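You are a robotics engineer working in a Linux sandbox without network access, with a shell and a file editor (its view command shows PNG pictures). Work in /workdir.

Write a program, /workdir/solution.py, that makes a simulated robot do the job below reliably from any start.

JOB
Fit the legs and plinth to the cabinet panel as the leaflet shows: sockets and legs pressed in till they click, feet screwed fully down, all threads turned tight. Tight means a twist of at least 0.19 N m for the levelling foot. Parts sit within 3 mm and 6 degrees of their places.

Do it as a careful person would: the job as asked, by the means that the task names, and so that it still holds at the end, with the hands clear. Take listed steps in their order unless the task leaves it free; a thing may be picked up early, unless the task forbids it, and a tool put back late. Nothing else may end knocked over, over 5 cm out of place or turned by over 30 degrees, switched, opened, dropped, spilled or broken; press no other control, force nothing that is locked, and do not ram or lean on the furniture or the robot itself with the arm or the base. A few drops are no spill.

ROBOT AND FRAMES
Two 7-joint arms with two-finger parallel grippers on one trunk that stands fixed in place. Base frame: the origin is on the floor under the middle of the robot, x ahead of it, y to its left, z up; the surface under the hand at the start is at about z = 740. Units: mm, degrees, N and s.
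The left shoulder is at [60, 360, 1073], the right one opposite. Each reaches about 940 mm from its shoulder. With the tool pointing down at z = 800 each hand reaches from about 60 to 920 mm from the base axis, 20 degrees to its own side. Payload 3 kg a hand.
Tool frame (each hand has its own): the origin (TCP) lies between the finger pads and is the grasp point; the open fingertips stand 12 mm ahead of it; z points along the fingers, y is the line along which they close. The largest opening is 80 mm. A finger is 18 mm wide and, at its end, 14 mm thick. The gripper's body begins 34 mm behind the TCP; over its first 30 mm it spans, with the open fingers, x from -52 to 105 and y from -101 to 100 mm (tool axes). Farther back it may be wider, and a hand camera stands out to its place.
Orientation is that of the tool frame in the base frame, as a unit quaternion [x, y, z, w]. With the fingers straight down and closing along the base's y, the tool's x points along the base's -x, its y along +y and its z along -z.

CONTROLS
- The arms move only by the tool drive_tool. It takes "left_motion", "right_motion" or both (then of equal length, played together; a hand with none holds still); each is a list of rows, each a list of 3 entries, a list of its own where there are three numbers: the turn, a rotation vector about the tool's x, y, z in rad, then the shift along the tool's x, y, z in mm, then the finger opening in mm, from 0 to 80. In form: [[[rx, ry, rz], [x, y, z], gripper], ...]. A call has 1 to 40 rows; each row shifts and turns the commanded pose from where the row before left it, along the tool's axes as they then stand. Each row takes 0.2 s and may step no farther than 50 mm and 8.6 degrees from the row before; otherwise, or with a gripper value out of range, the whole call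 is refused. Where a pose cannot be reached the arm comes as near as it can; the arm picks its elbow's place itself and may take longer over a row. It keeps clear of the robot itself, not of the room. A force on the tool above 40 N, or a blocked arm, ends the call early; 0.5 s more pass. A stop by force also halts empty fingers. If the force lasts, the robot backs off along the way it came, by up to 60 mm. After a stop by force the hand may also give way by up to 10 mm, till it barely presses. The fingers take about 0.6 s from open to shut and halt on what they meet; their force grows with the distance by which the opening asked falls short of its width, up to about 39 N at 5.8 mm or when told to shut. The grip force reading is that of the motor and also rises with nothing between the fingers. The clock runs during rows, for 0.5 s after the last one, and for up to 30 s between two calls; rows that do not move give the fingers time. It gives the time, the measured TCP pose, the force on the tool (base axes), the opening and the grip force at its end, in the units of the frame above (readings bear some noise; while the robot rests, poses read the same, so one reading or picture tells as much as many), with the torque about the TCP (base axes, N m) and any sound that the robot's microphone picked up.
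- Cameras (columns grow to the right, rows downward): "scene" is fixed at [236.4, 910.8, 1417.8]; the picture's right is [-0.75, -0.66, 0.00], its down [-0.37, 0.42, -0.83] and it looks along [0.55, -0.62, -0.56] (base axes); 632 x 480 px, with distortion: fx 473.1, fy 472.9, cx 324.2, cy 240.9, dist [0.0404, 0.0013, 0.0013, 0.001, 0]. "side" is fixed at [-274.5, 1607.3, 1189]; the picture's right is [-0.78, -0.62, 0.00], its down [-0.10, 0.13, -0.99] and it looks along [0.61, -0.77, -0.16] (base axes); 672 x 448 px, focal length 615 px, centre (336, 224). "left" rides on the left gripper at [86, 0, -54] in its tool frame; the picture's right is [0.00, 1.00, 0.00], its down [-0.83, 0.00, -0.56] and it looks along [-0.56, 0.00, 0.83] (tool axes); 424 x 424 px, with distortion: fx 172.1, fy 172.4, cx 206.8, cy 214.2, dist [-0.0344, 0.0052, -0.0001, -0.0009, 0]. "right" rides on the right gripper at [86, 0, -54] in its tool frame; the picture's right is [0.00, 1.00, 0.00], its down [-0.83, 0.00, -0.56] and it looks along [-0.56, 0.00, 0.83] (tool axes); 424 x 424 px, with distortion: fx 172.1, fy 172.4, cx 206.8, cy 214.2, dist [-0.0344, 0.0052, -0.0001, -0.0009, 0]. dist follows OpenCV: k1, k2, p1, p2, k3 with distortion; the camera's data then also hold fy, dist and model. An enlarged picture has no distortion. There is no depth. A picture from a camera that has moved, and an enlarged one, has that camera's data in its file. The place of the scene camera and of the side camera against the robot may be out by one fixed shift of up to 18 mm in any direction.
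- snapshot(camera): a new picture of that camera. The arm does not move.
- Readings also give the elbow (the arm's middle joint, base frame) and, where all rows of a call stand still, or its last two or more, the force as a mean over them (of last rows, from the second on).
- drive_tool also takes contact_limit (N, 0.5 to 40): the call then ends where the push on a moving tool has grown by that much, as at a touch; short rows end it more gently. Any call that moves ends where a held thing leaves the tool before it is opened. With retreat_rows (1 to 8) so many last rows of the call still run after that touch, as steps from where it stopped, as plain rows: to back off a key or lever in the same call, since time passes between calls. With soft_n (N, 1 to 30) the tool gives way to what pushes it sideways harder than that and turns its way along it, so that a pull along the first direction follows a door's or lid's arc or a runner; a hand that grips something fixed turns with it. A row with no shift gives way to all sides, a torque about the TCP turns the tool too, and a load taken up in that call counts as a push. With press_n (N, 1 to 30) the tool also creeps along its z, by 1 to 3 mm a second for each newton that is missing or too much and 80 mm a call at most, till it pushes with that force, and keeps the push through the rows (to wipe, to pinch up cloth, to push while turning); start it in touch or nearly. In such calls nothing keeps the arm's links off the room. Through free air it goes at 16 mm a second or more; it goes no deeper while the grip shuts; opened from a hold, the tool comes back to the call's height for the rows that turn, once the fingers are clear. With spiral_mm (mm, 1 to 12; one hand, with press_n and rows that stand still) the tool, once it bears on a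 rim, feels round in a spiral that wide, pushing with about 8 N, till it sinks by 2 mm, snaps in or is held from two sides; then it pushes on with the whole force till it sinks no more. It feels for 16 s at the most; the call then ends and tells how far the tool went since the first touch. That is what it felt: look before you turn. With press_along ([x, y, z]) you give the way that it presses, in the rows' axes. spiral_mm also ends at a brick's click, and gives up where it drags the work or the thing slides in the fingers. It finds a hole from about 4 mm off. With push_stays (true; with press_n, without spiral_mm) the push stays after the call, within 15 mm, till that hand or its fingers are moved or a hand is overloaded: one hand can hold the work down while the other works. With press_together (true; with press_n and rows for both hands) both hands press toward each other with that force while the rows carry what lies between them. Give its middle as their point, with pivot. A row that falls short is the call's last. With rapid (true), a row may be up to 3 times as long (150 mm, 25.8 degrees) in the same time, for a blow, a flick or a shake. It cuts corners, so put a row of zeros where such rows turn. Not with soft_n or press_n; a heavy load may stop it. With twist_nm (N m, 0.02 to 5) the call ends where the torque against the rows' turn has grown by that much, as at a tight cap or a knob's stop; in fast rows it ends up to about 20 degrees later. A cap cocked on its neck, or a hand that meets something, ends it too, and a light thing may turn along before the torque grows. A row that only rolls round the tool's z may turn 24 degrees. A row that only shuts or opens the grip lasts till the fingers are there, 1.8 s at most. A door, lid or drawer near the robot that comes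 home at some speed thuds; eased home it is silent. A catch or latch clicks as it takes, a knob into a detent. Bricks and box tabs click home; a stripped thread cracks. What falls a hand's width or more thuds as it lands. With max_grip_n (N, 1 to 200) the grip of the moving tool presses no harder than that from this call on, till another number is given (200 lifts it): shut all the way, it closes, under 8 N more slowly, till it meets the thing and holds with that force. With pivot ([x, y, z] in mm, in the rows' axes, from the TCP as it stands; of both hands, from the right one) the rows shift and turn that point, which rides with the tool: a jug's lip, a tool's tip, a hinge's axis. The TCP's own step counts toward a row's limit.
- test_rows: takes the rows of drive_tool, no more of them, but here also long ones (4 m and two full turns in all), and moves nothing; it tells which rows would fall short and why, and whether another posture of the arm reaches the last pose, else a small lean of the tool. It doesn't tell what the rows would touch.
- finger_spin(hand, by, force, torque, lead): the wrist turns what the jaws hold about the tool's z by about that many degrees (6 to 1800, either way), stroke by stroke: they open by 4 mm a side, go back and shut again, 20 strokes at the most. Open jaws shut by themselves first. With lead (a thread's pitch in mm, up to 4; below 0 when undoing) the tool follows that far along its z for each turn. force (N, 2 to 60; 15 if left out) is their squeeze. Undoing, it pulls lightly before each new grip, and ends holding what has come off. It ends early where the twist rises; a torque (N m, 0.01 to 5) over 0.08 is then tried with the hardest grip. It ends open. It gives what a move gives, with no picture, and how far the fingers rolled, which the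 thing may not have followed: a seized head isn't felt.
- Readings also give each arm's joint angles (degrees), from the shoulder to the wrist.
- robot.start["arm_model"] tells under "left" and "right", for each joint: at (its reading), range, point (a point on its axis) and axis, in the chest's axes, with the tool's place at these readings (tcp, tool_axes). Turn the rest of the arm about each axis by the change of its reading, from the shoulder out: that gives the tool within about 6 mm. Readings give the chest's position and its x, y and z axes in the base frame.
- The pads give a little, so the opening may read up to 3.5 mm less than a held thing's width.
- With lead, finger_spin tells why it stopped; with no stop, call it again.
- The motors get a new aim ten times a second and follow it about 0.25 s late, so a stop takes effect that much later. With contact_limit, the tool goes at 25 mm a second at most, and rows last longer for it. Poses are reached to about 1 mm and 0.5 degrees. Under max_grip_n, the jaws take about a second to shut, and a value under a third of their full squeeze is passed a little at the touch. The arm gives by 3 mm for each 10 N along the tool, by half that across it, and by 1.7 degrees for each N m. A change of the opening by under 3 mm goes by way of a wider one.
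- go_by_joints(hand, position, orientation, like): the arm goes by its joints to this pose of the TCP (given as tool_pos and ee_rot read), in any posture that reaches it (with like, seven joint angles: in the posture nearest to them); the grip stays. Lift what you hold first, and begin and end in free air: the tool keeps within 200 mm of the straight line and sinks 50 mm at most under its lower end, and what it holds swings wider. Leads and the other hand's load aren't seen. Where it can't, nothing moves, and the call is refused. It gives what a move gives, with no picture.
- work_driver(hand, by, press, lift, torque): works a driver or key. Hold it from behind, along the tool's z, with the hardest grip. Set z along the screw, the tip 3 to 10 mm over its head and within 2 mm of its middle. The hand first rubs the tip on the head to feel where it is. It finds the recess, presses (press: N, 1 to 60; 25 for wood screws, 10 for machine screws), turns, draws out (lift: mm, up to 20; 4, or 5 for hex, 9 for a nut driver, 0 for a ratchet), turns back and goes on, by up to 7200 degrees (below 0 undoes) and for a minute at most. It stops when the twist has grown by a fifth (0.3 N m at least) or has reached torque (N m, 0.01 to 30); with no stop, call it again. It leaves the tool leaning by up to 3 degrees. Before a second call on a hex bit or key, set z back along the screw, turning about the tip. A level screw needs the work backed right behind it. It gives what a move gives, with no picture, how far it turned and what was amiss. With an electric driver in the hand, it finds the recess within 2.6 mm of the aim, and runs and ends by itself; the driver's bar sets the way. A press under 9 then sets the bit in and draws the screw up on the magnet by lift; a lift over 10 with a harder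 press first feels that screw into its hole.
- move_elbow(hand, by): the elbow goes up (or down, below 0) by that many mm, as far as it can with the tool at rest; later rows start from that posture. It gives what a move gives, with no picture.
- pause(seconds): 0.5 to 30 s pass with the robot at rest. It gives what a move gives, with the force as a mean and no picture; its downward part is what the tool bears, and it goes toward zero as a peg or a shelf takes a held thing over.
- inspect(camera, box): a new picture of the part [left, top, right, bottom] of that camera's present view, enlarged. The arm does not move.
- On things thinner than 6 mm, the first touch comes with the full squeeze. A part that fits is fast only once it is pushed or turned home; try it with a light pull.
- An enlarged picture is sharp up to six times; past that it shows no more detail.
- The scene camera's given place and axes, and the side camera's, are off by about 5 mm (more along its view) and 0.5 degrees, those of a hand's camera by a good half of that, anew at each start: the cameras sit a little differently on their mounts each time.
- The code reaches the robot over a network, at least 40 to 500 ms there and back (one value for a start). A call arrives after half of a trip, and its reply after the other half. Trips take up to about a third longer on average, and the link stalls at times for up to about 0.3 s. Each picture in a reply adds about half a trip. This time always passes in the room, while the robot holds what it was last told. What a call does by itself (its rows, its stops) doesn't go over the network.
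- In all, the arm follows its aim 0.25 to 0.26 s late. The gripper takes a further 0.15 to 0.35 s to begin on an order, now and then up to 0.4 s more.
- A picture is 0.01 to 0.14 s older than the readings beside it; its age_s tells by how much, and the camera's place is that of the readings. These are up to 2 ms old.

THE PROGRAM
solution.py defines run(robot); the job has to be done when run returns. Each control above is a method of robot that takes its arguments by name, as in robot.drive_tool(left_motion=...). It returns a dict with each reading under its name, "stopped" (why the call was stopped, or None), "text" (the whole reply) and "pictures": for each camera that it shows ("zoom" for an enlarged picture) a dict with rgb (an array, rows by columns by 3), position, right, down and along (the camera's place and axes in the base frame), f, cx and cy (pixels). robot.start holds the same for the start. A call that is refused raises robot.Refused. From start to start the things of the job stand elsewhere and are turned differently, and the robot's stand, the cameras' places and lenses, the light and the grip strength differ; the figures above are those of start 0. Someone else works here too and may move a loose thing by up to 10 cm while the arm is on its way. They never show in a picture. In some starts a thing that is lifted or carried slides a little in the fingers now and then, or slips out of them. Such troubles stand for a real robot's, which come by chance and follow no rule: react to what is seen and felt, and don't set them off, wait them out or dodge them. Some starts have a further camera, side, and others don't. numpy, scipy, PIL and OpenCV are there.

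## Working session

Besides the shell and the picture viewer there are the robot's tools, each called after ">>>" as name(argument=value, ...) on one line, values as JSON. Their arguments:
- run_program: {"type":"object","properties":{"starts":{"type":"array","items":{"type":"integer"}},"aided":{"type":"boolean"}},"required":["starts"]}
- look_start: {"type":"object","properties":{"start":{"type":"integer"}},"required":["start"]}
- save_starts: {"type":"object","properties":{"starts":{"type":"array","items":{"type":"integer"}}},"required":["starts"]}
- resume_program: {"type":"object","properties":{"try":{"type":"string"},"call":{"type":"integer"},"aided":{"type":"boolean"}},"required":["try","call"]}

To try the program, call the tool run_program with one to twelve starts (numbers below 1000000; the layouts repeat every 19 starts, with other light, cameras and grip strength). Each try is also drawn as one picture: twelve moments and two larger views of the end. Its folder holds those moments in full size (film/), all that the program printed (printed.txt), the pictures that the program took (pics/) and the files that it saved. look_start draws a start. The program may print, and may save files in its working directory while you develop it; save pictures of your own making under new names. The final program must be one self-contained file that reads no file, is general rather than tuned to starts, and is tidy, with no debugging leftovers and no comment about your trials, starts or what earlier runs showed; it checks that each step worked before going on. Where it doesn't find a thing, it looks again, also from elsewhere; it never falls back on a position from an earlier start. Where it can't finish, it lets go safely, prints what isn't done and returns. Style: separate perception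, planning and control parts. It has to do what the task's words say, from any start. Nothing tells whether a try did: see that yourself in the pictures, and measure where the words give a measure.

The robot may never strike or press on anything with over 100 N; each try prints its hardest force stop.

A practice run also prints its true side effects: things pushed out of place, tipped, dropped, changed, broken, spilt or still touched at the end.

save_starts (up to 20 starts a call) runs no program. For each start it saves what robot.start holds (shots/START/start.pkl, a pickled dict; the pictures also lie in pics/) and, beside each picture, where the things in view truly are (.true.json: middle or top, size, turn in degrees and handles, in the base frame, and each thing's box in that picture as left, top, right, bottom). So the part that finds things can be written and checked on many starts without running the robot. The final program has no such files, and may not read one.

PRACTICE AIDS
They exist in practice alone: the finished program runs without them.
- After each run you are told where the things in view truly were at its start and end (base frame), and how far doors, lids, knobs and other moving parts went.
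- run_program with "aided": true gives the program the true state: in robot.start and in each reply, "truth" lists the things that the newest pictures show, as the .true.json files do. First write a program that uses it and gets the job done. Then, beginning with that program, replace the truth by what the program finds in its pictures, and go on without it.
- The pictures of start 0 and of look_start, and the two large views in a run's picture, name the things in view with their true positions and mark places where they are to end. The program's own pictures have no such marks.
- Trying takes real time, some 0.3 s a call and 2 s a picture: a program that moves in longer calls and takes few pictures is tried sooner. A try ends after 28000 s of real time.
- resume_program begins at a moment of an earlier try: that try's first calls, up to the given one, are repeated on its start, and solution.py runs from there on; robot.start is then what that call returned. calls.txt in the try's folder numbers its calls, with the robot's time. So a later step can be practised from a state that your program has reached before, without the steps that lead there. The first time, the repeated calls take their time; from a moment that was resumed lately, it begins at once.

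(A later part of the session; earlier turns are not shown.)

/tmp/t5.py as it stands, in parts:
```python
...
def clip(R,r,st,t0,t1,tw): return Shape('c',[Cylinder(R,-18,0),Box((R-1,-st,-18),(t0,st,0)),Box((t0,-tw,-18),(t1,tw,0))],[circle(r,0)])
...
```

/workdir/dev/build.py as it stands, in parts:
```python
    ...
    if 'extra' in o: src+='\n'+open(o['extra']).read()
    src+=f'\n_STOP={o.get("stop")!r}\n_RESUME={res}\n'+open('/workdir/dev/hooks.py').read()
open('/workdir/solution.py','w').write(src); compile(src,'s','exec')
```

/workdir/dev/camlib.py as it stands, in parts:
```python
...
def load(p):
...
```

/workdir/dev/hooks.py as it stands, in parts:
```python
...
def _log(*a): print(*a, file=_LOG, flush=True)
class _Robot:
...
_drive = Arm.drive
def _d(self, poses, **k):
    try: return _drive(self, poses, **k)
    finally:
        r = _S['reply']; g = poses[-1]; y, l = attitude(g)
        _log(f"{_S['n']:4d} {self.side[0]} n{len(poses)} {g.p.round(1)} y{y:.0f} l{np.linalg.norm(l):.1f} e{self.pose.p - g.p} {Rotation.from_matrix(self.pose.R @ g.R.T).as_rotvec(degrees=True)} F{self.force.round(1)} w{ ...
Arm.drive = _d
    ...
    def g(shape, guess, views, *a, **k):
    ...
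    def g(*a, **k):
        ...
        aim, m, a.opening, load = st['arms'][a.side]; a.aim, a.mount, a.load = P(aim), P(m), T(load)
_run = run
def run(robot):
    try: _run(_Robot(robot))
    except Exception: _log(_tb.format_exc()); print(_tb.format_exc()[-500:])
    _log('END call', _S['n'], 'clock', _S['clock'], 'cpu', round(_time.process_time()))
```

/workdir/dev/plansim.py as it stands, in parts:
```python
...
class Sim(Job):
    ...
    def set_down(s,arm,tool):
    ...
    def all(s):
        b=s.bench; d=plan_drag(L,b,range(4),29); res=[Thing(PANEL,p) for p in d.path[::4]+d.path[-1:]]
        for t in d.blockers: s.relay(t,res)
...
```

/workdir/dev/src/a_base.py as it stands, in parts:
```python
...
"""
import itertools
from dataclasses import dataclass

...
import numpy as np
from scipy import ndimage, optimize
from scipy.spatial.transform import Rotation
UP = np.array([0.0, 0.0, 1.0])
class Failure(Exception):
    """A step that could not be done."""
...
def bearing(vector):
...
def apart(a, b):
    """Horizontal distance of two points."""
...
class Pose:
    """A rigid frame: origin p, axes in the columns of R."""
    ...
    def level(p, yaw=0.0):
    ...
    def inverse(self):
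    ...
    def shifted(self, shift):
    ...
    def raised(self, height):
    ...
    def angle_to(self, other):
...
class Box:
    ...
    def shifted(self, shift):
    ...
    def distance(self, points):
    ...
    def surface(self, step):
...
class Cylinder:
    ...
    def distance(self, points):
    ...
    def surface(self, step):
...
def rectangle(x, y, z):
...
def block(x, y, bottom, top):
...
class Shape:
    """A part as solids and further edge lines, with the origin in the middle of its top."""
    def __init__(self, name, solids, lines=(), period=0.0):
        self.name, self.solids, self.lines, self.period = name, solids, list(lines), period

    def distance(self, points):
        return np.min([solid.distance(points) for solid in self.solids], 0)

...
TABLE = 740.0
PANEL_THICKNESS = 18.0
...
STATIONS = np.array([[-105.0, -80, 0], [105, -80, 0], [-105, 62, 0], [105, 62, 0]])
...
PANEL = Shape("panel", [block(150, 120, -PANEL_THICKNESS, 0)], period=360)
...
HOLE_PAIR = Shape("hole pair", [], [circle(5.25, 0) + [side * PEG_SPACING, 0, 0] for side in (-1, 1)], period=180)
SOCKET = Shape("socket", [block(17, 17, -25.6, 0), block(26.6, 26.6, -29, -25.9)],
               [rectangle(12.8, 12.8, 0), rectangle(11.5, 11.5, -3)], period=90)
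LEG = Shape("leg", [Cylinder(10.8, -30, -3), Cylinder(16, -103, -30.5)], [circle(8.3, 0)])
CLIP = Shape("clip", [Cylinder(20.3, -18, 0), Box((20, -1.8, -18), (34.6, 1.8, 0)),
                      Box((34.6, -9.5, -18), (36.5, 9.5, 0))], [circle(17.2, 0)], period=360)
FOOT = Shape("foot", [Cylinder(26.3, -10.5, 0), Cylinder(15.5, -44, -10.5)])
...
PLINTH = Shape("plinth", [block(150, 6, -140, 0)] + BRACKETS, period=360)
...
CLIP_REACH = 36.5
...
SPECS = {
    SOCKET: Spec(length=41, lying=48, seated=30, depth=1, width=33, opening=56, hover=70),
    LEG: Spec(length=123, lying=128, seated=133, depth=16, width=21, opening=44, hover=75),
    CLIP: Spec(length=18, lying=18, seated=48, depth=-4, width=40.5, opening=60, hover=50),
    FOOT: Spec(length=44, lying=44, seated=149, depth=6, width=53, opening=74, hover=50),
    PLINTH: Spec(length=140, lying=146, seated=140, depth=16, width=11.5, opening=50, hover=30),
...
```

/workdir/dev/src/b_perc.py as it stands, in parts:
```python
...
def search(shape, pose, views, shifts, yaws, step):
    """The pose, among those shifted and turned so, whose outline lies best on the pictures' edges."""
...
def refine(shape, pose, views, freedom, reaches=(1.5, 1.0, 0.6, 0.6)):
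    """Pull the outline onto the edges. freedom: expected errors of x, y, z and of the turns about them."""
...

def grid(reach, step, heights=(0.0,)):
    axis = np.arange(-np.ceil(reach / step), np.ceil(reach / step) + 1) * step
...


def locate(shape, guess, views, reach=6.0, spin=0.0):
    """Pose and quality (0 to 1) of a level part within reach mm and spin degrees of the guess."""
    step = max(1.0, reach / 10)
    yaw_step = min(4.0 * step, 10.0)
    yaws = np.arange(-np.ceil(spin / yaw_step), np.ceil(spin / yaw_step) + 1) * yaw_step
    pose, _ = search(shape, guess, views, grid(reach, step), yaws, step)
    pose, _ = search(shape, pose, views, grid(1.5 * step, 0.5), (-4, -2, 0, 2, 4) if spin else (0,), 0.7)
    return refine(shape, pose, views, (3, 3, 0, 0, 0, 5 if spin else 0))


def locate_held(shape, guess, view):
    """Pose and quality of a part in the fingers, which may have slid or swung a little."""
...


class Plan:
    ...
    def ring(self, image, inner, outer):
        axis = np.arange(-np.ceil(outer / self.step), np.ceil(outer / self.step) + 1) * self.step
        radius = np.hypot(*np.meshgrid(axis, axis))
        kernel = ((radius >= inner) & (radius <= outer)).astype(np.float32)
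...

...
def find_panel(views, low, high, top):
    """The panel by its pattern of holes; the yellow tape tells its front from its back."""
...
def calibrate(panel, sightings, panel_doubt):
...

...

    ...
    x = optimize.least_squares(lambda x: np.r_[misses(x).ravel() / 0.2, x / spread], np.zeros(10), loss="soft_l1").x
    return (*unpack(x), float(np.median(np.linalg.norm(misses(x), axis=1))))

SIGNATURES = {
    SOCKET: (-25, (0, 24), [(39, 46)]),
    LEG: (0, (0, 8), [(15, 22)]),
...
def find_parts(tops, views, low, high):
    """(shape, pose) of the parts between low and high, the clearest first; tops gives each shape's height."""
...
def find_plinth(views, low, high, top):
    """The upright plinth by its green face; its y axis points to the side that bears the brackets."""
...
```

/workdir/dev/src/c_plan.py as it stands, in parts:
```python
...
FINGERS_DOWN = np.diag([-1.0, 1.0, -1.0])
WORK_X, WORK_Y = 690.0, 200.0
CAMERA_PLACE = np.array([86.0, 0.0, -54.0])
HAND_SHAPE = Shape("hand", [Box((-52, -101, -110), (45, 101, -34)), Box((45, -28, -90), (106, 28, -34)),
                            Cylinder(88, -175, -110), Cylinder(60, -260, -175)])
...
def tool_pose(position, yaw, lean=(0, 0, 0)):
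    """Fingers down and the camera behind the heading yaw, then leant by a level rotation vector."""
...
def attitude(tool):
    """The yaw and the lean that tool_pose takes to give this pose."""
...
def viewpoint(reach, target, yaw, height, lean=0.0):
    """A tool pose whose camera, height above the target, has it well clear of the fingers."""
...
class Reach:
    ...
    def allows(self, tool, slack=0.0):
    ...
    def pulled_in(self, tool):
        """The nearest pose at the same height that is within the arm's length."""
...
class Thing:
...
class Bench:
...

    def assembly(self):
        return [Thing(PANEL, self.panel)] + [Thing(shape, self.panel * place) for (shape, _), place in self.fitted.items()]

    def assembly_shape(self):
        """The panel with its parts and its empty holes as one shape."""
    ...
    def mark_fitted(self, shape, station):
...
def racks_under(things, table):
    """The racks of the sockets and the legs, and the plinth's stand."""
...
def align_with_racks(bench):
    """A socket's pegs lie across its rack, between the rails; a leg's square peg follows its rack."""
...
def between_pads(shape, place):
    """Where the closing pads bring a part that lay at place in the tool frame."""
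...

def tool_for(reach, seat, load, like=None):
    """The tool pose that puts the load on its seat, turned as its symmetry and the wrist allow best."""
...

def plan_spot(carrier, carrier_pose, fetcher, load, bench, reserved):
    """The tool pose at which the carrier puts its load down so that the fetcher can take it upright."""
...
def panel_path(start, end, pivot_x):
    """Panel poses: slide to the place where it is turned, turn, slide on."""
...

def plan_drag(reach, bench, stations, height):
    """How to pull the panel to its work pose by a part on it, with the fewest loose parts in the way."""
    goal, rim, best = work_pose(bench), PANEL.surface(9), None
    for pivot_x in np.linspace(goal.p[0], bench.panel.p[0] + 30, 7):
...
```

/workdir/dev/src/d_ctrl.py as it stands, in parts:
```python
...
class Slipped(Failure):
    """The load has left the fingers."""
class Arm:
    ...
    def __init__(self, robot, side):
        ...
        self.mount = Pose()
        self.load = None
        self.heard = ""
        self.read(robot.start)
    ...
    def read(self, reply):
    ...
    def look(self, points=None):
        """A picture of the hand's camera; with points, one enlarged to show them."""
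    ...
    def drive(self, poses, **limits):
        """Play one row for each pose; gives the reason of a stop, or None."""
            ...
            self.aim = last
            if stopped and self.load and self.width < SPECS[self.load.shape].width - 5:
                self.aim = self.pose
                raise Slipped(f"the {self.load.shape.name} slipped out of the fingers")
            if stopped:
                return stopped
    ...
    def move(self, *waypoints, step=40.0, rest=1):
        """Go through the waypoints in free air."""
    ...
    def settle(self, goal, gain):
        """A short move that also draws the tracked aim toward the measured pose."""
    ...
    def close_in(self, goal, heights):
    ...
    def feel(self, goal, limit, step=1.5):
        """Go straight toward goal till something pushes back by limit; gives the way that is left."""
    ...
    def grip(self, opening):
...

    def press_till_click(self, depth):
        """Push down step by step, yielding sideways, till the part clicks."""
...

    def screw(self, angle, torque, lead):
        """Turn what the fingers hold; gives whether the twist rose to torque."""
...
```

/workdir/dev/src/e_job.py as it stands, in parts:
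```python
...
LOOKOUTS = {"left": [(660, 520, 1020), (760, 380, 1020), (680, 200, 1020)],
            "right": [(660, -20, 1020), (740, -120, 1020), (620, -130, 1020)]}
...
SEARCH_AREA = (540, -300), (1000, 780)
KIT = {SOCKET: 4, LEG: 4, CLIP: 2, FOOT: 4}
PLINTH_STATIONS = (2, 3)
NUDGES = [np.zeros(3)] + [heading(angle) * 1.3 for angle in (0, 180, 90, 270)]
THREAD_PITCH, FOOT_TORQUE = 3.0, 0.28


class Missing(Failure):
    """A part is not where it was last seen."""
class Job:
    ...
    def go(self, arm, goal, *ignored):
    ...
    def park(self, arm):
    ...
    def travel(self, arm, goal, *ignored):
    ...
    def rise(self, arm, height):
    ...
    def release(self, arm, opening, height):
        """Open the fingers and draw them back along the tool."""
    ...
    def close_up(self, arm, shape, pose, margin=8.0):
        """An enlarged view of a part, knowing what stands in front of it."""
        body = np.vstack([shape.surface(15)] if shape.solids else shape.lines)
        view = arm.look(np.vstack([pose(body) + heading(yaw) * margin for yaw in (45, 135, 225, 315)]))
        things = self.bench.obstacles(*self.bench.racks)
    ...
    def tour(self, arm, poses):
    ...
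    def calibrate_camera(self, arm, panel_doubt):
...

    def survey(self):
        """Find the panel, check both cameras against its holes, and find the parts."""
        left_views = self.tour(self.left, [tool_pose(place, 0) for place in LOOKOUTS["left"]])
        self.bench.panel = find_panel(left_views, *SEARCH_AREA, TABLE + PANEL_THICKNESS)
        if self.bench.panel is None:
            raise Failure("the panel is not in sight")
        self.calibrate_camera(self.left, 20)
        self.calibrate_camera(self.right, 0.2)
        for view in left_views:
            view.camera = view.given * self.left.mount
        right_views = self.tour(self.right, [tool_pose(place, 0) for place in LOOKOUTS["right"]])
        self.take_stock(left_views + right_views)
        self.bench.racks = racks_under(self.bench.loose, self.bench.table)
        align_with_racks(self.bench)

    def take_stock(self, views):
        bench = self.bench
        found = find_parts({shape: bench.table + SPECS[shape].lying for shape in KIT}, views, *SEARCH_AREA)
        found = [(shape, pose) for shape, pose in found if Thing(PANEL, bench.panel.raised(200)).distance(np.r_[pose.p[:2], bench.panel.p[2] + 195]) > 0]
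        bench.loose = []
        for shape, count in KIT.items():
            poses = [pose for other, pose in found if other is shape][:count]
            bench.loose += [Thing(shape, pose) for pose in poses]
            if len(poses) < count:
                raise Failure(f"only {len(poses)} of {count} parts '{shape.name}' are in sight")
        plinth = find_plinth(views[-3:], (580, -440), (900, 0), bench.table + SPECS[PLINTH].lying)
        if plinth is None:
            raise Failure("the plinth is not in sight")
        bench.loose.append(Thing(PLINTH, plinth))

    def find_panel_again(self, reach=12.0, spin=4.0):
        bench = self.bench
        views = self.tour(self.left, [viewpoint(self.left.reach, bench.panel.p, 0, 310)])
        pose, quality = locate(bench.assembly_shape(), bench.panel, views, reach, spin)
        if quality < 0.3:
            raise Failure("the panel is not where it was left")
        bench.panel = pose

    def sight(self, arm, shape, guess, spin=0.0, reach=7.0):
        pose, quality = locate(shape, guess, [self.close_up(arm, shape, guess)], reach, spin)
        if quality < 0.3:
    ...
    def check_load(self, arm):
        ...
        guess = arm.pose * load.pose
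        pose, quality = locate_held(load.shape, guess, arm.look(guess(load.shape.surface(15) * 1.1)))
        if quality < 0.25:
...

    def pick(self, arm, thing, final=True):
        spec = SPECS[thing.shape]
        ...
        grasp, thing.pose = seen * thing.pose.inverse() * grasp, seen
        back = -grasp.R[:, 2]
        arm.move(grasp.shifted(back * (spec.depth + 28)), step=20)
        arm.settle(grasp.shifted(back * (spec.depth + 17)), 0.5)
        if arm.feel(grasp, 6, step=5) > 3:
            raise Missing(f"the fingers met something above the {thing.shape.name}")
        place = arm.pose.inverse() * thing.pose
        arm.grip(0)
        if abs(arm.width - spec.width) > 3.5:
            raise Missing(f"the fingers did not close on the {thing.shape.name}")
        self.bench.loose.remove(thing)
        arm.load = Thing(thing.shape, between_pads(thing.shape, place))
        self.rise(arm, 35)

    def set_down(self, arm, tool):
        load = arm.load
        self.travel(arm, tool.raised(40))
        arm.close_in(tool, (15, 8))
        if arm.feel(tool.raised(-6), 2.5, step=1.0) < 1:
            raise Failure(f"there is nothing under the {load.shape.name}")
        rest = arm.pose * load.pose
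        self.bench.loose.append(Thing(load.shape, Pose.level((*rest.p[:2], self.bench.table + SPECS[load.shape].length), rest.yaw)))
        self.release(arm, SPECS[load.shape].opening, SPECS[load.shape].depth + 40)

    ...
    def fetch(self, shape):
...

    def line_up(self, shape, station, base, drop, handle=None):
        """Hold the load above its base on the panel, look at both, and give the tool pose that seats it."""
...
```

View /tmp/m.jpg

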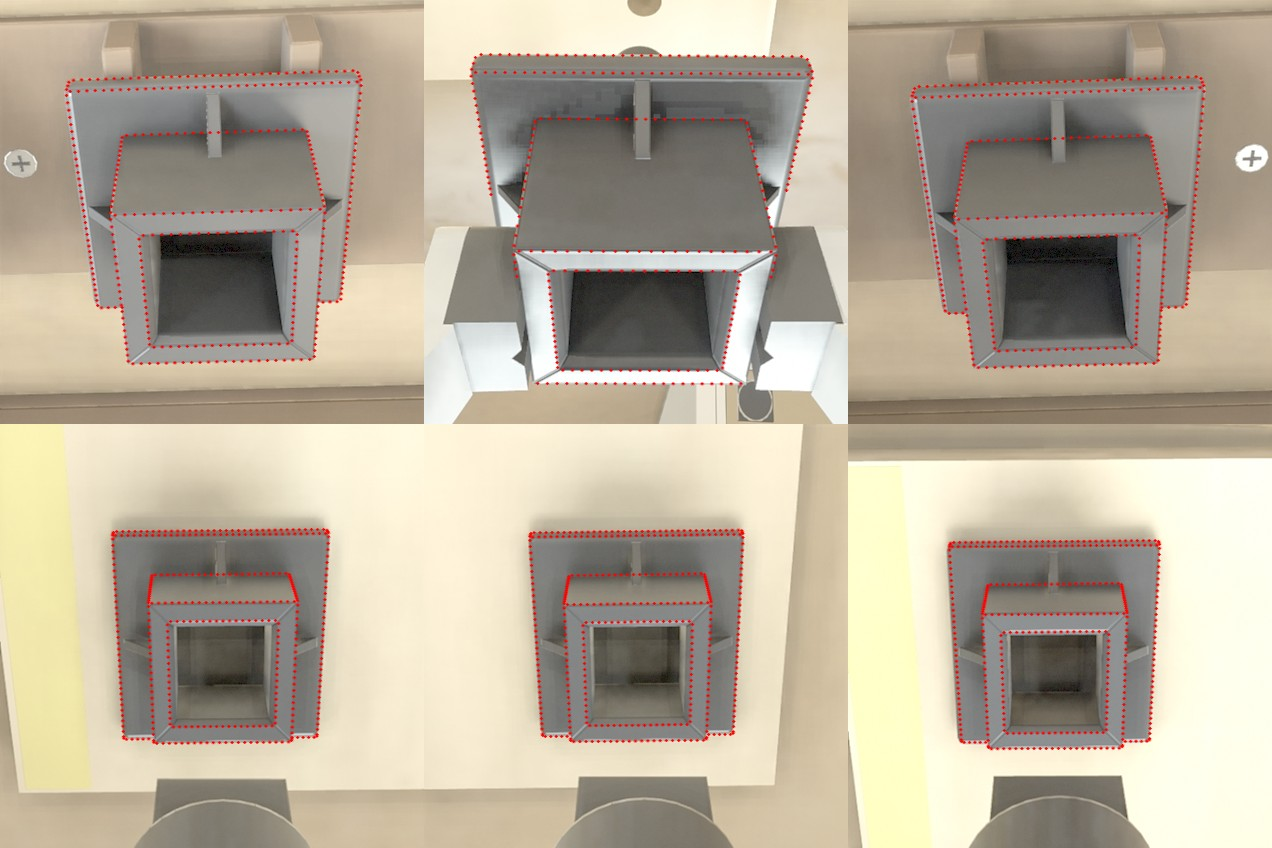

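```bash
cd /workdir && python - <<'E'
def sub(p,a,b):
    s=open(p).read(); assert s.count(a)==1,(p,a,s.count(a)); open(p,'w').write(s.replace(a,b))
def between(p,a,b,new):
    s=open(p).read(); i=s.index(a); j=s.index(b,i) if b else len(s); open(p,'w').write(s[:i]+new+s[j:])
A,B,C,D,E=[f'dev/src/{n}.py' for n in 'a_base b_perc c_plan d_ctrl e_job'.split()]
between(A,'SOCKET = Shape','LEG = Shape','SOCKET = Shape("socket", [block(17, 17, -25, 0), block(26.5, 26.5, -29.5, -25.2)], [rectangle(12.8, 12.8, 0)], period=90)\n')
sub(A,'''        self.name, self.solids, self.lines, self.period = name, solids, list(lines), period
''','''        self.name, self.solids, self.lines, self.period = name, solids, list(lines), period
        self.points = np.vstack([solid.surface(15) for solid in solids] + self.lines)
        self.radius = float(np.hypot(self.points[:, 0], self.points[:, 1]).max())
''')
between(B,'def locate(shape','def locate_held','''def locate(shape, guess, views, reach=6.0, spin=0.0):
    """Pose and quality (0 to 1) of a level part within reach mm and spin degrees of the guess."""
    pose, step, freedom = guess, max(1.0, reach / 12), (3, 3, 0, 0, 0, 5 if spin else 0)
    while step > 0.4:
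        yaw_step = np.degrees(1.5 * step / shape.radius)
        pose, _ = search(shape, pose, views, grid(reach, step), steps(spin, yaw_step), max(step, 0.7))
        reach, spin, step = 1.5 * step, min(spin, 1.2 * yaw_step), step / 2
    return refine(shape, pose, views, freedom)


''')
between(B,'def grid(','def locate(shape','''def steps(reach, step):
    return np.arange(-np.ceil(reach / step), np.ceil(reach / step) + 1) * step


def grid(reach, step):
    return np.stack(np.meshgrid(steps(reach, step), steps(reach, step), [0.0]), -1).reshape(-1, 3)


''')
sub(B,'''        axis = np.arange(-np.ceil(outer / self.step), np.ceil(outer / self.step) + 1) * self.step
        radius = np.hypot(*np.meshgrid(axis, axis))''','''        radius = np.hypot(*np.meshgrid(steps(outer, self.step), steps(outer, self.step)))''')
sub(B,'axis=1))))\n\nSIGNATURES','axis=1))))\n\n\nSIGNATURES')
between(C,'def tool_for','def plan_spot','''def tool_for(reach, seat, load):
    """The tool pose that puts the load on its seat, turned as its symmetry and the wrist allow best."""
    period = {SOCKET: 180, LEG: 90, FOOT: 15}.get(load.shape, 360)
    options = [seat * Pose.level((0, 0, 0), yaw) * load.pose.inverse() for yaw in range(0, 360, period)]
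    options = [tool for tool in options if reach.allows(tool, -1)]
    return min(options, key=lambda tool: tool.angle_to(tool_pose(tool.p, 0)), default=None)


''')
sub(C,'def plan_drag(reach, bench, stations, height):\n    """How to pull the panel to its work pose by a part on it, with the fewest loose parts in the way."""\n',
 'def plan_drag(reach, bench, stations):\n    """How to pull the panel to its work pose by a socket, with the fewest loose parts in the way."""\n    height = SPECS[SOCKET].seated - SPECS[SOCKET].depth\n')
sub(D,'''            if stopped and self.load and self.width < SPECS[self.load.shape].width - 5:
                self.aim = self.pose
                raise Slipped(f"the {self.load.shape.name} slipped out of the fingers")
''','''            if self.load and self.width < SPECS[self.load.shape].width - 8:
                name, self.aim, self.load = self.load.shape.name, self.pose, None
                raise Slipped(f"the {name} slipped out of the fingers")
''')
between(D,'    def press_till_click','    def screw','''    def press(self, force):
        """Push down step by step, yielding sideways, till the push reaches force or something clicks."""
        floor = self.pose.p[2] - 12 - force / 1.5
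        while "snap" not in self.heard and self.force[2] < force and self.aim.p[2] > floor:
            step = np.clip((force + 2 - self.force[2]) / 3, 1.0, 2.5)
            self.drive([self.aim.shifted(self.force * [0.12, 0.12, 0] - UP * step)] * 3)

    def relax(self):
        self.move(Pose(self.pose.p, self.aim.R))

''')
sub(D,"self.load = None\n        self.heard","self.load = self.source = None\n        self.heard")
sub(E,'''        body = np.vstack([shape.surface(15)] if shape.solids else shape.lines)
        view = arm.look(np.vstack([pose(body) + heading''','''        view = arm.look(np.vstack([pose(shape.points) + heading''')
sub(E,"guess(load.shape.surface(15) * 1.1)","guess(load.shape.points * 1.1)")
sub(E,"        arm.load = Thing(thing.shape, between_pads(thing.shape, place))\n","        arm.load, arm.source = Thing(thing.shape, between_pads(thing.shape, place)), thing.pose\n")
sub(E,'''        self.travel(arm, tool.raised(40))
        arm.close_in(tool, (15, 8))
        if arm.feel(tool.raised(-6), 2.5, step=1.0) < 1:''','''        self.travel(arm, tool.raised(45))
        arm.close_in(tool, (32, 25))
        if arm.feel(tool.raised(-7), 3, step=1.5) < 1:''')
sub(E,'''        rest = arm.pose * load.pose
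        self.bench.loose.append(Thing(load.shape, Pose.level((*rest.p[:2], self.bench.table + SPECS[load.shape].length), rest.yaw)))
''','''        rest = arm.pose * load.pose
        self.bench.loose.append(Thing(load.shape, Pose.level((*rest.p[:2], (tool * load.pose).p[2]), rest.yaw)))
''')
between(E,'    def survey(self)','    def sight(self','''    def survey(self):
        """Find the panel, check both cameras against its holes, and find the parts."""
        views = self.look_around(self.left)
        self.bench.panel = find_panel(views, *SEARCH_AREA, TABLE + PANEL_THICKNESS)
        if self.bench.panel is None:
            raise Failure("the panel is not in sight")
        self.calibrate_camera(self.left, 20)
        self.calibrate_camera(self.right, 0.2)
        for view in views:
            view.camera = view.given * self.left.mount
        self.take_stock(views, self.look_around(self.right))
        self.bench.racks = racks_under(self.bench.loose, self.bench.table)
        align_with_racks(self.bench)

    def survey_again(self):
        """Find everything anew that may have moved."""
        self.find_panel_again(120, 40)
        self.take_stock(self.look_around(self.left), self.look_around(self.right))
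        align_with_racks(self.bench)

    def look_around(self, arm):
        return self.tour(arm, [tool_pose(place, 0) for place in LOOKOUTS[arm.side]])

    def take_stock(self, left_views, right_views):
        bench, views = self.bench, left_views + right_views
        in_use = [shape for shape, _ in bench.fitted] + [arm.load.shape for arm in (self.left, self.right) if arm.load]
        wanted = {shape: count - in_use.count(shape) for shape, count in KIT.items() if count > in_use.count(shape)}
        found = find_parts({shape: bench.table + SPECS[shape].lying for shape in wanted}, views, *SEARCH_AREA)
        loose = []
        for shape, count in wanted.items():
            poses = [pose for other, pose in found if other is shape and not bench.on_panel(pose.p)][:count]
            loose += [Thing(shape, pose) for pose in poses]
            if len(poses) < count:
                raise Failure(f"only {len(poses)} of {count} parts '{shape.name}' are in sight")
        if PLINTH not in in_use:
            plinth = find_plinth(right_views, (580, -440), (900, 0), bench.table + SPECS[PLINTH].lying)
            if plinth is None:
                raise Failure("the plinth is not in sight")
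            loose.append(Thing(PLINTH, refine(PLINTH, plinth, right_views, (5, 5, 5, 0, 0, 2), (6, 4, 3, 2))[0]))
        bench.loose = loose

    def find_panel_again(self, reach, spin):
        bench = self.bench
        views = self.tour(self.left, [viewpoint(self.left.reach, bench.panel.p, 0, 330)])
        pose, quality = locate(bench.assembly_shape(), bench.panel, views, reach, spin)
        if quality < 0.3:
            raise Failure("the panel is not where it was left")
        bench.panel = pose

''')
sub(C,'''    def assembly(self):''','''    def on_panel(self, point):
        return PANEL.distance(self.panel.inverse()(point) * [1, 1, 0] - UP) < 0

    def assembly(self):''')
between(E,'    def line_up(self',None,'''    def sight_station(self, base, station):
        """Look at the holes or the part at this station and correct the panel's place by it."""
        bench = self.bench
        guess = bench.panel * Pose(STATIONS[station]) if base is HOLE_PAIR else bench.seat(base, station)
        bench.panel = bench.panel.shifted(self.sight(self.left, base, guess).p - guess.p)

    def line_up(self, shape, station, base, drop):
        """Hold the load above its base on the panel, look at both, and give the tool pose that seats it."""
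        arm, bench = self.left, self.bench
        seat = bench.seat(shape, station)
        tool = tool_for(arm.reach, seat, arm.load)
        if tool is None:
            raise Failure(f"the place of the {shape.name} is out of reach")
        turned = seat.inverse() * tool * arm.load.pose
        self.travel(arm, arm.reach.pulled_in(tool.raised(drop + SPECS[shape].hover)))
        self.check_load(arm)
        self.sight_station(base, station)
        return bench.seat(shape, station) * turned * arm.load.pose.inverse()

    def enter(self, tool, drop, slack):
        """Lower the load the last drop mm, to within slack of tool, feeling about if it lands on the rim."""
        arm = self.left
        arm.close_in(tool, (drop + 22, drop + 12, drop + 6))
        arm.heard = ""
        for nudge in NUDGES:
            arm.settle(tool.shifted(nudge).raised(drop + 3), 0.25)
            if arm.feel(tool.shifted(nudge), 7) > slack:
                arm.press(11)
            if arm.pose.p[2] - tool.p[2] < slack:
                return
            arm.move(Pose(arm.pose.p + UP * 4, arm.aim.R))
        self.rise(arm, drop + 20)
        raise Failure(f"the {arm.load.shape.name} did not go in")

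    def click_in(self, shape, station, base, drop):
        """Push a part in; gives whether it clicked at its proper depth."""
        arm, bench = self.left, self.bench
        self.fetch(shape)
        tool = self.line_up(shape, station, base, drop)
        self.enter(tool, drop, 8.5)
        arm.press(26)
        arm.relax()
        bench.panel = bench.panel.shifted((arm.pose.p - tool.p) * [1, 1, 0])
        bench.mark_fitted(shape, station)
        home = "snap" in arm.heard and abs(arm.pose.p[2] - tool.p[2]) < 2
        self.release(arm, SPECS[shape].opening, SPECS[shape].depth + 24)
        return home

    def press_home(self, shape, station, force, opening=0.0):
        """Push on a fitted part with the fingertips; their height then tells whether it is home."""
        arm = self.left
        top = self.bench.seat(shape, station)
        tool = tool_pose(top.p + UP * FINGERTIP, top.yaw + 90 * round((attitude(arm.aim)[0] - top.yaw) / 90))
        if apart(arm.aim.p, tool.p) > 10 or arm.aim.p[2] > tool.p[2] + 25:
            tool = tool_pose(tool.p, top.yaw + 180)
            self.travel(arm, tool.raised(40))
        arm.move(tool.raised(14))
        arm.grip(opening)
        arm.feel(tool.raised(-3 - force / 1.6), force, step=2.0)
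        excess = arm.pose.p[2] - tool.p[2]
        self.rise(arm, 45)
        if abs(excess) > 1.8:
            raise Failure(f"the {shape.name} stands {excess:.1f} mm too high")

    def fit_socket(self, station):
        if (SOCKET, station) not in self.bench.fitted:
            self.click_in(SOCKET, station, HOLE_PAIR, 11)
        self.press_home(SOCKET, station, 25, opening=12)

    def fit_first_socket(self):
        """Fit the socket by which the panel can be pulled to where both hands can work on it."""
        drag = plan_drag(self.left.reach, self.bench, [station for _, station in self.bench.fitted] or range(4))
        if drag is None:
            raise Failure("the panel is out of reach")
        self.fit_socket(drag.station)

    def move_panel(self):
        arm, bench = self.left, self.bench
        drag = plan_drag(arm.reach, bench, [station for _, station in bench.fitted])
        if drag is None:
            raise Failure("the panel is out of reach")
        for thing in drag.blockers:
            self.relay(thing, [Thing(PANEL, pose) for pose in drag.path[::4] + drag.path[-1:]])
        arm.opening = SPECS[SOCKET].opening
        self.travel(arm, (bench.panel * drag.handle).raised(50))
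        self.sight_station(SOCKET, drag.station)
        self.close_on(arm, SOCKET, bench.panel * drag.handle)
        arm.move(*[pose * drag.handle for pose in panel_path(bench.panel, drag.path[-1], drag.pivot_x)], rest=0)
        bench.panel = drag.path[-1]
        self.release(arm, SPECS[SOCKET].opening, 45)
        self.find_panel_again(20, 6)

    def fit_leg(self, station):
        if (LEG, station) in self.bench.fitted or not self.click_in(LEG, station, SOCKET, 20):
            self.press_home(LEG, station, 20)
        else:
            self.rise(self.left, 20)

    def sight_clip(self, station):
        arm, seat = self.left, self.bench.seat(CLIP, station)
        self.travel(arm, viewpoint(arm.reach, seat.p, seat.yaw + 180, 210, 10))
        return self.sight(arm, CLIP, seat, 12)

    def fit_clip(self, station):
        arm = self.left
        if (CLIP, station) not in self.bench.fitted:
            self.fetch(CLIP)
            free_fall = SPECS[LEG].seated - SPECS[CLIP].seated - 35
            tool = self.line_up(CLIP, station, LEG, free_fall + 53).raised(free_fall)
            arm.move(tool.raised(60), step=20)
            self.enter(tool, 23, 4)
            self.release(arm, 50, 60)
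            self.bench.mark_fitted(CLIP, station)
        self.sight_clip(station)

    def fit_foot(self, station):
        arm = self.left
        if (FOOT, station) not in self.bench.fitted:
            self.fetch(FOOT)
            tool = self.line_up(FOOT, station, LEG, 28)
            self.enter(tool.raised(8), 20, 10)
            for _ in range(4):
                if arm.screw(1800, FOOT_TORQUE, THREAD_PITCH):
                    break
            self.release(arm, 80, 30)
            self.bench.mark_fitted(FOOT, station)
        self.press_home(FOOT, station, 5)

    def plinth_seat(self):
        """The plinth's seat as the heads of the two clips give it."""
        heads = [self.sight_clip(station)([CLIP_REACH, 0, 0]) for station in PLINTH_STATIONS]
        middle = Pose.level((heads[0] + heads[1]) / 2, bearing(heads[0] - heads[1]))
        return middle * Pose((0, -6.5, SPECS[PLINTH].seated - SPECS[CLIP].seated))

    def watch_plinth(self):
        """Where the plinth is in the right hand, as the left camera sees it."""
        arm = self.right
        guess = arm.pose * arm.load.pose
        view = self.close_up(self.left, PLINTH, guess)
        view.screens.append((HAND_SHAPE, arm.pose))
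        shifts = grid(8, 1)[:, [0, 2, 1]] @ guess.R.T
        pose, _ = search(PLINTH, guess, [view], shifts, (0,), 1.0)
        pose, quality = refine(PLINTH, pose, [view], (3, 0, 3, 0, 3, 0), (4, 2.5, 1.5, 1, 1))
        if quality < 0.3:
            raise Failure("the plinth does not show in the fingers")
        arm.load.pose = arm.pose.inverse() * pose
        return pose

    def fit_plinth(self):
        arm, bench = self.right, self.bench
        seat = self.plinth_seat()
        if not arm.load:
            self.pick(arm, self.plinth())
        inward = seat.R[:, 1]
        tool = seat * arm.load.pose.inverse()
        self.travel(arm, tool.shifted(-inward * 35).raised(30))
        self.go(self.left, viewpoint(self.left.reach, seat.p - UP * 70, bearing(-inward), 240, 30))
        self.watch_plinth()
        tool = seat * arm.load.pose.inverse()
        for gap, gain in ((20, 0.5), (10, 0.5), (5, 0.35)):
            arm.settle(tool.shifted(-inward * gap).raised(30), gain)
        self.watch_plinth()
        tool = seat * arm.load.pose.inverse()
        arm.settle(tool.shifted(inward * 1.0).raised(28), 0)
        self.watch_plinth()
        arm.feel(tool.shifted(inward * 1.0).raised(-2), 6)
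        self.watch_plinth()
        self.release(arm, 30, 50)

    # ---- the whole

    def steps(self):
        yield "finding the parts", self.survey
        yield "the first socket", self.fit_first_socket
        yield "moving the panel", self.move_panel
        for name, fit, stations in (("socket", self.fit_socket, range(4)), ("leg", self.fit_leg, (2, 0, 3, 1)),
                                    ("clip", self.fit_clip, PLINTH_STATIONS), ("foot", self.fit_foot, (2, 0, 3, 1))):
            for station in stations:
                yield f"{name} {station + 1}", functools.partial(fit, station)
        yield "the plinth", self.fit_plinth

    def withdraw(self):
        """Lift both hands clear, the empty ones open."""
        for arm in (self.left, self.right):
            if arm.aim.p[2] < 1000:
                if not arm.load and arm.opening == 0 and arm.width > 3:
                    arm.grip(min(80.0, arm.width + 12))
                self.rise(arm, min(120, 1000 - arm.aim.p[2]))

    def attempt(self, name, step):
        """Do a step; after a trouble, draw back, look at everything again and repeat it."""
        for count in range(1, ATTEMPTS + 1):
            try:
                if count > 1:
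                    self.withdraw()
                    if step != self.survey:
                        self.survey_again()
                return step()
            except Failure as trouble:
                print(f"{name}: {trouble}")
                if count == ATTEMPTS:
                    raise

    def finish(self):
        """Put back what is still held and take both hands away."""
        self.withdraw()
        for arm in (self.left, self.right):
            if arm.load:
                self.set_down(arm, arm.source * arm.load.pose.inverse())
            self.park(arm)


def run(robot):
    job = Job(robot)
    for name, step in job.steps():
        job.attempt(name, step)
    job.finish()
''')
sub(E,'''        back = -grasp.R[:, 2]
        arm.move(grasp.shifted(back * (spec.depth + 28)), step=20)
        arm.settle(grasp.shifted(back * (spec.depth + 17)), 0.5)
        if arm.feel(grasp, 6, step=5) > 3:
            raise Missing(f"the fingers met something above the {thing.shape.name}")
        place = arm.pose.inverse() * thing.pose
        arm.grip(0)
        if abs(arm.width - spec.width) > 3.5:
            raise Missing(f"the fingers did not close on the {thing.shape.name}")
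''','''        place = self.close_on(arm, thing.shape, grasp).inverse() * thing.pose
''')
sub(E,'''    def pick(self, arm''','''    def close_on(self, arm, shape, grasp):
        """Bring the fingers round a part and shut them; gives the tool's pose at that moment."""
        spec, back = SPECS[shape], -grasp.R[:, 2]
        arm.move(grasp.shifted(back * (spec.depth + 28)), step=20)
        arm.settle(grasp.shifted(back * (spec.depth + 17)), 0.5)
        if arm.feel(grasp, 6, step=5) > 3.5:
            raise Missing(f"the fingers met something above the {shape.name}")
        tool = arm.pose
        arm.grip(0)
        if abs(arm.width - spec.width) > 3.5:
            raise Missing(f"the fingers did not close on the {shape.name}")
        return tool

    def pick(self, arm''')
sub(E,"THREAD_PITCH, FOOT_TORQUE = 3.0, 0.28\n","THREAD_PITCH, FOOT_TORQUE = 3.0, 0.28\nATTEMPTS = 3\n")
sub(C,"WORK_X, WORK_Y =","FINGERTIP = 12.0\nWORK_X, WORK_Y =")
sub(A,"import itertools\n","import functools\nimport itertools\n")
sub(A,"from scipy import ndimage, optimize","from scipy import optimize")
H='dev/hooks.py'
sub(H,"_run = run\n",'''_sa = Job.withdraw
def _wd(self):
    r = _S['robot'].r.snapshot(camera='scene'); _S['n'] += 1
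    _log('   TRUTH', *[f"{t['name'].split()[-1]}{[int(c) for c in t['centre']]}y{t['yaw']:.0f}t{t['tilt']:.0f}" for t in r.get('truth', [])])
    _sa(self)
Job.withdraw = _wd
import builtins as _bi
def print(*a, **k):
    _bi.print(*a, **k)
    if 'file' not in k: _bi.print('!!!!!', *a, file=_LOG, flush=True)
_ts = Job.take_stock
def _tsw(self, *a):
    _ts(self, *a); _log('   stock', *[f"{t.shape.name}{t.pose.p.round().astype(int)}y{t.pose.yaw:.0f}" for t in self.bench.loose])
Job.take_stock = _tsw
_run = run
''')
sub(H,"    try: _run(_Robot(robot))","    _S['robot'] = _Robot(robot)\n    try: _run(_S['robot'])")
sub(H,"print(_tb.format_exc()[-500:])","_bi.print(_tb.format_exc()[-150:])")
sub(H,"(r['stopped'] or '')[:110]","(r['stopped'] or '').replace('the force on the tool changed by as much as was asked','CONTACT').replace('stopped in ','').split(';')[0][:70]")
sub(H,"def _d(self, poses, **k):\n    try:","def _d(self, poses, **k):\n    _S['drv'] = 1\n    try:")
sub(H," k or '', "," *k.values(), ")
sub(H,"{Rotation.from_matrix(self.pose.R @ g.R.T).as_rotvec(degrees=True)} F","a{self.pose.angle_to(g):.1f} F")
sub(H,"e{self.pose.p - g.p}","e{(self.pose.p - g.p).round(1)}")
E
sed -i 's/plan_drag(L,b,range(4),29)/plan_drag(L,b,range(4))/' dev/t9.py dev/plansim.py; python dev/build.py
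```

```text
(no output)
```

>>> run_program(starts=[3,7], aided=true)

```text
start 3: the program ran to its end; ended at 151 s after 72 calls; force stops 0; side effects: none; picture: runs/015_start3/film.png
truly, at the start (base frame, mm): cabinet bottom panel middle [760.0, 213.0, 749.0], turned -96.0 degrees; plinth clip middle [606.0, -37.0, 749.0], turned -70.0 degrees; plinth clip middle [620.0, -128.0, 749.0], turned -82.0 degrees; cabinet plinth middle [732.0, -207.0, 816.0], turned -90.0 degrees; leg socket middle [611.0, 430.0, 767.0], turned -90.0 degrees; leg tube middle [613.0, 530.0, 806.0], turned -90.0 degrees; levelling foot middle [694.0, -13.0, 762.0], turned -105.0 degrees; leg socket middle [695.0, 430.0, 767.0], turned -90.0 degrees; leg tube middle [689.0, 530.0, 806.0], turned -90.0 degrees; levelling foot middle [714.0, -95.0, 762.0], turned -85.0 degrees; leg socket middle [779.0, 430.0, 767.0], turned -90.0 degrees; leg tube middle [765.0, 530.0, 806.0], turned -90.0 degrees; levelling foot middle [779.0, -7.0, 762.0], turned -112.0 degrees; leg socket middle [863.0, 430.0, 767.0], turned -90.0 degrees; leg tube middle [841.0, 530.0, 806.0], turned -90.0 degrees; levelling foot middle [866.0, -140.0, 762.0], turned -73.0 degrees
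truly, at the end (base frame, mm): cabinet bottom panel middle [760.0, 213.0, 749.0], turned -96.0 degrees; plinth clip middle [606.0, -37.0, 749.0], turned -70.0 degrees; plinth clip middle [620.0, -128.0, 749.0], turned -82.0 degrees; cabinet plinth middle [732.0, -207.0, 816.0], turned -90.0 degrees; leg socket middle [611.0, 430.0, 767.0], turned -90.0 degrees; leg tube middle [613.0, 530.0, 806.0], turned -90.0 degrees; levelling foot middle [694.0, -13.0, 762.0], turned -105.0 degrees; leg socket middle [695.0, 430.0, 767.0], turned -90.0 degrees; leg tube middle [689.0, 530.0, 806.0], turned -90.0 degrees; levelling foot middle [714.0, -95.0, 762.0], turned -85.0 degrees; leg socket middle [779.0, 430.0, 767.0], turned -90.0 degrees; leg tube middle [765.0, 530.0, 806.0], turned -90.0 degrees; levelling foot middle [779.0, -7.0, 762.0], turned -112.0 degrees; leg socket middle [863.0, 430.0, 767.0], turned -90.0 degrees; leg tube middle [841.0, 530.0, 806.0], turned -90.0 degrees; levelling foot middle [866.0, -140.0, 762.0], turned -73.0 degrees
finding the parts: the panel's holes do not show clearly
finding the parts: the panel's holes do not show clearly
finding the parts: the panel's holes do not show clearly
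, line 1118, in calibrate_camera
    raise Failure("the panel's holes do not show clearly")
<run_path>.Failure: the panel's holes do not show clearly

start 7: the program ran to its end; ended at 93 s after 49 calls; force stops 0; side effects: none; picture: runs/015_start7/film.png
truly, at the start (base frame, mm): cabinet bottom panel middle [788.0, 216.0, 749.0], turned -100.0 degrees; plinth clip middle [619.0, -12.0, 749.0], turned -119.0 degrees; plinth clip middle [602.0, -142.0, 749.0], turned -104.0 degrees; cabinet plinth middle [732.0, -207.0, 816.0], turned -90.0 degrees; leg socket middle [611.0, 430.0, 767.0], turned -90.0 degrees; leg tube middle [613.0, 530.0, 806.0], turned -90.0 degrees; levelling foot middle [695.0, -40.0, 762.0], turned -90.0 degrees; leg socket middle [695.0, 430.0, 767.0], turned -90.0 degrees; leg tube middle [689.0, 530.0, 806.0], turned -90.0 degrees; levelling foot middle [680.0, -131.0, 762.0], turned -97.0 degrees; leg socket middle [779.0, 430.0, 767.0], turned -90.0 degrees; leg tube middle [765.0, 530.0, 806.0], turned -90.0 degrees; levelling foot middle [827.0, -29.0, 762.0], turned -85.0 degrees; leg socket middle [863.0, 430.0, 767.0], turned -90.0 degrees; leg tube middle [841.0, 530.0, 806.0], turned -90.0 degrees; levelling foot middle [841.0, -113.0, 762.0], turned -86.0 degrees
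truly, at the end (base frame, mm): cabinet bottom panel middle [788.0, 216.0, 749.0], turned -100.0 degrees; plinth clip middle [619.0, -12.0, 749.0], turned -119.0 degrees; plinth clip middle [602.0, -142.0, 749.0], turned -104.0 degrees; cabinet plinth middle [732.0, -207.0, 816.0], turned -90.0 degrees; leg socket middle [611.0, 430.0, 767.0], turned -90.0 degrees; leg tube middle [613.0, 530.0, 806.0], turned -90.0 degrees; levelling foot middle [695.0, -40.0, 762.0], turned -90.0 degrees; leg socket middle [695.0, 430.0, 767.0], turned -90.0 degrees; leg tube middle [689.0, 530.0, 806.0], turned -90.0 degrees; levelling foot middle [680.0, -131.0, 762.0], turned -97.0 degrees; leg socket middle [779.0, 430.0, 767.0], turned -90.0 degrees; leg tube middle [765.0, 530.0, 806.0], turned -90.0 degrees; levelling foot middle [827.0, -29.0, 762.0], turned -85.0 degrees; leg socket middle [863.0, 430.0, 767.0], turned -90.0 degrees; leg tube middle [841.0, 530.0, 806.0], turned -90.0 degrees; levelling foot middle [841.0, -113.0, 762.0], turned -86.0 degrees
finding the parts: the panel's holes do not show clearly
finding the parts: the panel's holes do not show clearly
finding the parts: the panel's holes do not show clearly
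, line 1118, in calibrate_camera
    raise Failure("the panel's holes do not show clearly")
<run_path>.Failure: the panel's holes do not show clearly
```

```bash
cd /workdir && cut -c1-200 runs/015_start3/log.txt | head -24; cut -c1-200 runs/015_start7/log.txt | head -16; python dev/mont.py runs/015_start3 3 36 4 318
```

```text
===== finding the parts call 2 clock 0 cpu 1
   3 r n12 [ 420. -520. 1080.] y-0 l0.0 e[ 1.5 -0.9 -1.1] a0.1 F[-0.9  0.2 -0.2] w80.3 
   4 l n12 [ 660.  520. 1020.] y-0 l0.0 e[-0.1  1.7  0.7] a0.0 F[ 0.2 -0.3 -0.3] w80.2 
   6 l n5 [ 760.  380. 1020.] y-0 l0.0 e[-1.3  0.1 -0.4] a0.0 F[-0.9 -0.6 -0.6] w80.2 
   8 l n6 [ 680.  200. 1020.] y-0 l0.0 e[0.6 0.5 1.2] a0.0 F[-0.5  0.8 -0.2] w80.2 
  10 l n15 [777.7 255.4 913.6] y70 l15.0 e[-0.2  0.2 -1.3] a0.1 F[0.  0.9 0.2] w80.2 
  12 l n13 [718.  209.4 928.1] y0 l15.0 e[ 0.6 -0.1  0. ] a0.3 F[ 0.  -0.3  0.3] w80.2 
  14 l n14 [762.6 200.  914. ] y-80 l0.0 e[ 0.4 -0.1 -0.5] a0.2 F[-0.4  0.2 -0.1] w80.2 
  16 l n12 [752.  206.1 914. ] y-160 l0.0 e[ 0.2 -0.  -0.3] a0.1 F[ 0.8  0.4 -0.1] w80.2 
   calibrate 28 [ 2.83 -2.76  2.74] [-0.14 -0.14  0.37] [760.1 213.9 757.6] -96.08 0.24
   calibrate 24 [ 2.85 -2.55  2.64] [-0.09 -0.16  0.39] [760.1  213.9  757.74] -96.11 0.24
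  18 l n27 [ 430.  560. 1080.] y-0 l0.0 e[-1.4 -0.5 -0.8] a0.3 F[ 1.   0.  -0.9] w80.2 
  19 r n22 [682.1 146.4 913.7] y20 l0.0 e[ 0.6  0.5 -0.2] a0.1 F[-0.3 -0.3  0.5] w80.3 
  21 r n12 [725.  147.2 927.8] y85 l15.0 e[ 1.6 -0.8  0.4] a0.1 F[ 0.6  0.4 -0.3] w80.3 
  23 r n12 [675.2 154.6 913.7] y150 l0.0 e[ 0.5 -0.2  0.8] a0.1 F[ 0.1 -0.3 -0.6] w80.3 
!!!!! finding the parts: the panel's holes do not show clearly
   TRUTH panel[760, 213, 749]y-96t0 clip[606, -37, 749]y-70t0 clip[620, -128, 749]y-82t0 plinth[732, -207, 816]y-90t0 socket[611, 430, 767]y-90t0 tube[613, 530, 806]y-90t0 foot[694, -13, 762]y-105t0 s
  26 r n7 [ 666.8  147.5 1000. ] y150 l0.0 e[ 1.1 -0.4  0.3] a0.1 F[1. 0. 0.] w80.3 
  27 r n24 [ 420. -520. 1080.] y-0 l0.0 e[ 1.4 -1.  -0.4] a0.1 F[ 0.9 -0.3  0.2] w80.3 
  28 l n10 [ 660.  520. 1020.] y-0 l0.0 e[ 0.  -1.6  0.5] a0.4 F[ 0.3 -0.9 -0.5] w80.2 
  30 l n5 [ 760.  380. 1020.] y-0 l0.0 e[ 1.  -0.6 -0.9] a0.2 F[-0.6 -0.3  0.6] w80.2 
  32 l n6 [ 680.  200. 1020.] y-0 l0.0 e[-0.2 -0.8 -0.7] a0.2 F[ 0.9 -0.2 -0.1] w80.2 
  34 l n15 [774.8 259.6 913.6] y70 l15.0 e[ 1.5 -0.9 -1.4] a0.2 F[ 1.  -0.6  0.4] w80.2 
  36 l n13 [715.1 213.6 928.1] y0 l15.0 e[ 0.5 -0.6 -0.5] a0.2 F[ 1.   0.1 -1.2] w80.2 
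===== finding the parts call 2 clock 0 cpu 1
   3 r n12 [ 420. -520. 1080.] y-0 l0.0 e[ 0.2 -1.  -0.5] a0.1 F[-0.3  0.3  0.4] w79.9 
   4 l n11 [ 660.  520. 1020.] y-0 l0.0 e[-0.2  0.4  0.7] a0.0 F[ 0.1 -0.5  0. ] w80.0 
   6 l n5 [ 760.  380. 1020.] y-0 l0.0 e[ 0.1 -0.7 -0.1] a0.1 F[-0.2  1.1 -0.6] w80.0 
   8 l n6 [ 680.  200. 1020.] y-0 l0.0 e[ 0.  -0.2 -0.4] a0.0 F[0.4 0.5 0.5] w80.0 
  10 l n15 [800.1 260.6 913.6] y70 l15.0 e[-0.3  1.1 -0.4] a0.2 F[-0.3  0.1  0. ] w80.0 
  12 l n13 [740.4 214.6 928.1] y0 l15.0 e[-0.1 -0.8  0.6] a0.3 F[ 0.7  0.5 -0.2] w80.0 
  14 l n14 [785.  205.2 914. ] y-80 l0.0 e[-0.1  0.1 -0.4] a0.2 F[-0.2 -0.1 -0.6] w80.0 
  16 l n12 [774.4 211.4 914. ] y-160 l0.0 e[-0.1 -0.4 -0.1] a0.2 F[ 0.1 -0.7 -0.2] w80.0 
!!!!! finding the parts: the panel's holes do not show clearly
   TRUTH panel[788, 216, 749]y-100t0 clip[619, -12, 749]y-119t0 clip[602, -142, 749]y-104t0 plinth[732, -207, 816]y-90t0 socket[611, 430, 767]y-90t0 tube[613, 530, 806]y-90t0 foot[695, -40, 762]y-90t0
  19 l n7 [ 774.4  211.4 1000. ] y-160 l0.0 e[-0.6 -0.2 -0.4] a0.2 F[-1.1 -0.4 -0.5] w80.0 
  20 l n24 [ 660.  520. 1020.] y-0 l0.0 e[-1.1 -0.8  0. ] a0.3 F[-0.9  0.6  0.4] w80.0 
  22 l n5 [ 760.  380. 1020.] y-0 l0.0 e[-0.3  1.7  0.7] a0.2 F[ 0.2 -0.1 -0.2] w80.0 
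  24 l n6 [ 680.  200. 1020.] y-0 l0.0 e[0.2 0.2 0.7] a0.2 F[-0.3 -0.3  0.3] w80.0 
  26 l n15 [799.5 262.8 913.6] y70 l15.0 e[ 1.  -0.2 -0.1] a0.2 F[-0.3 -0.7  0.2] w80.0 
12
```

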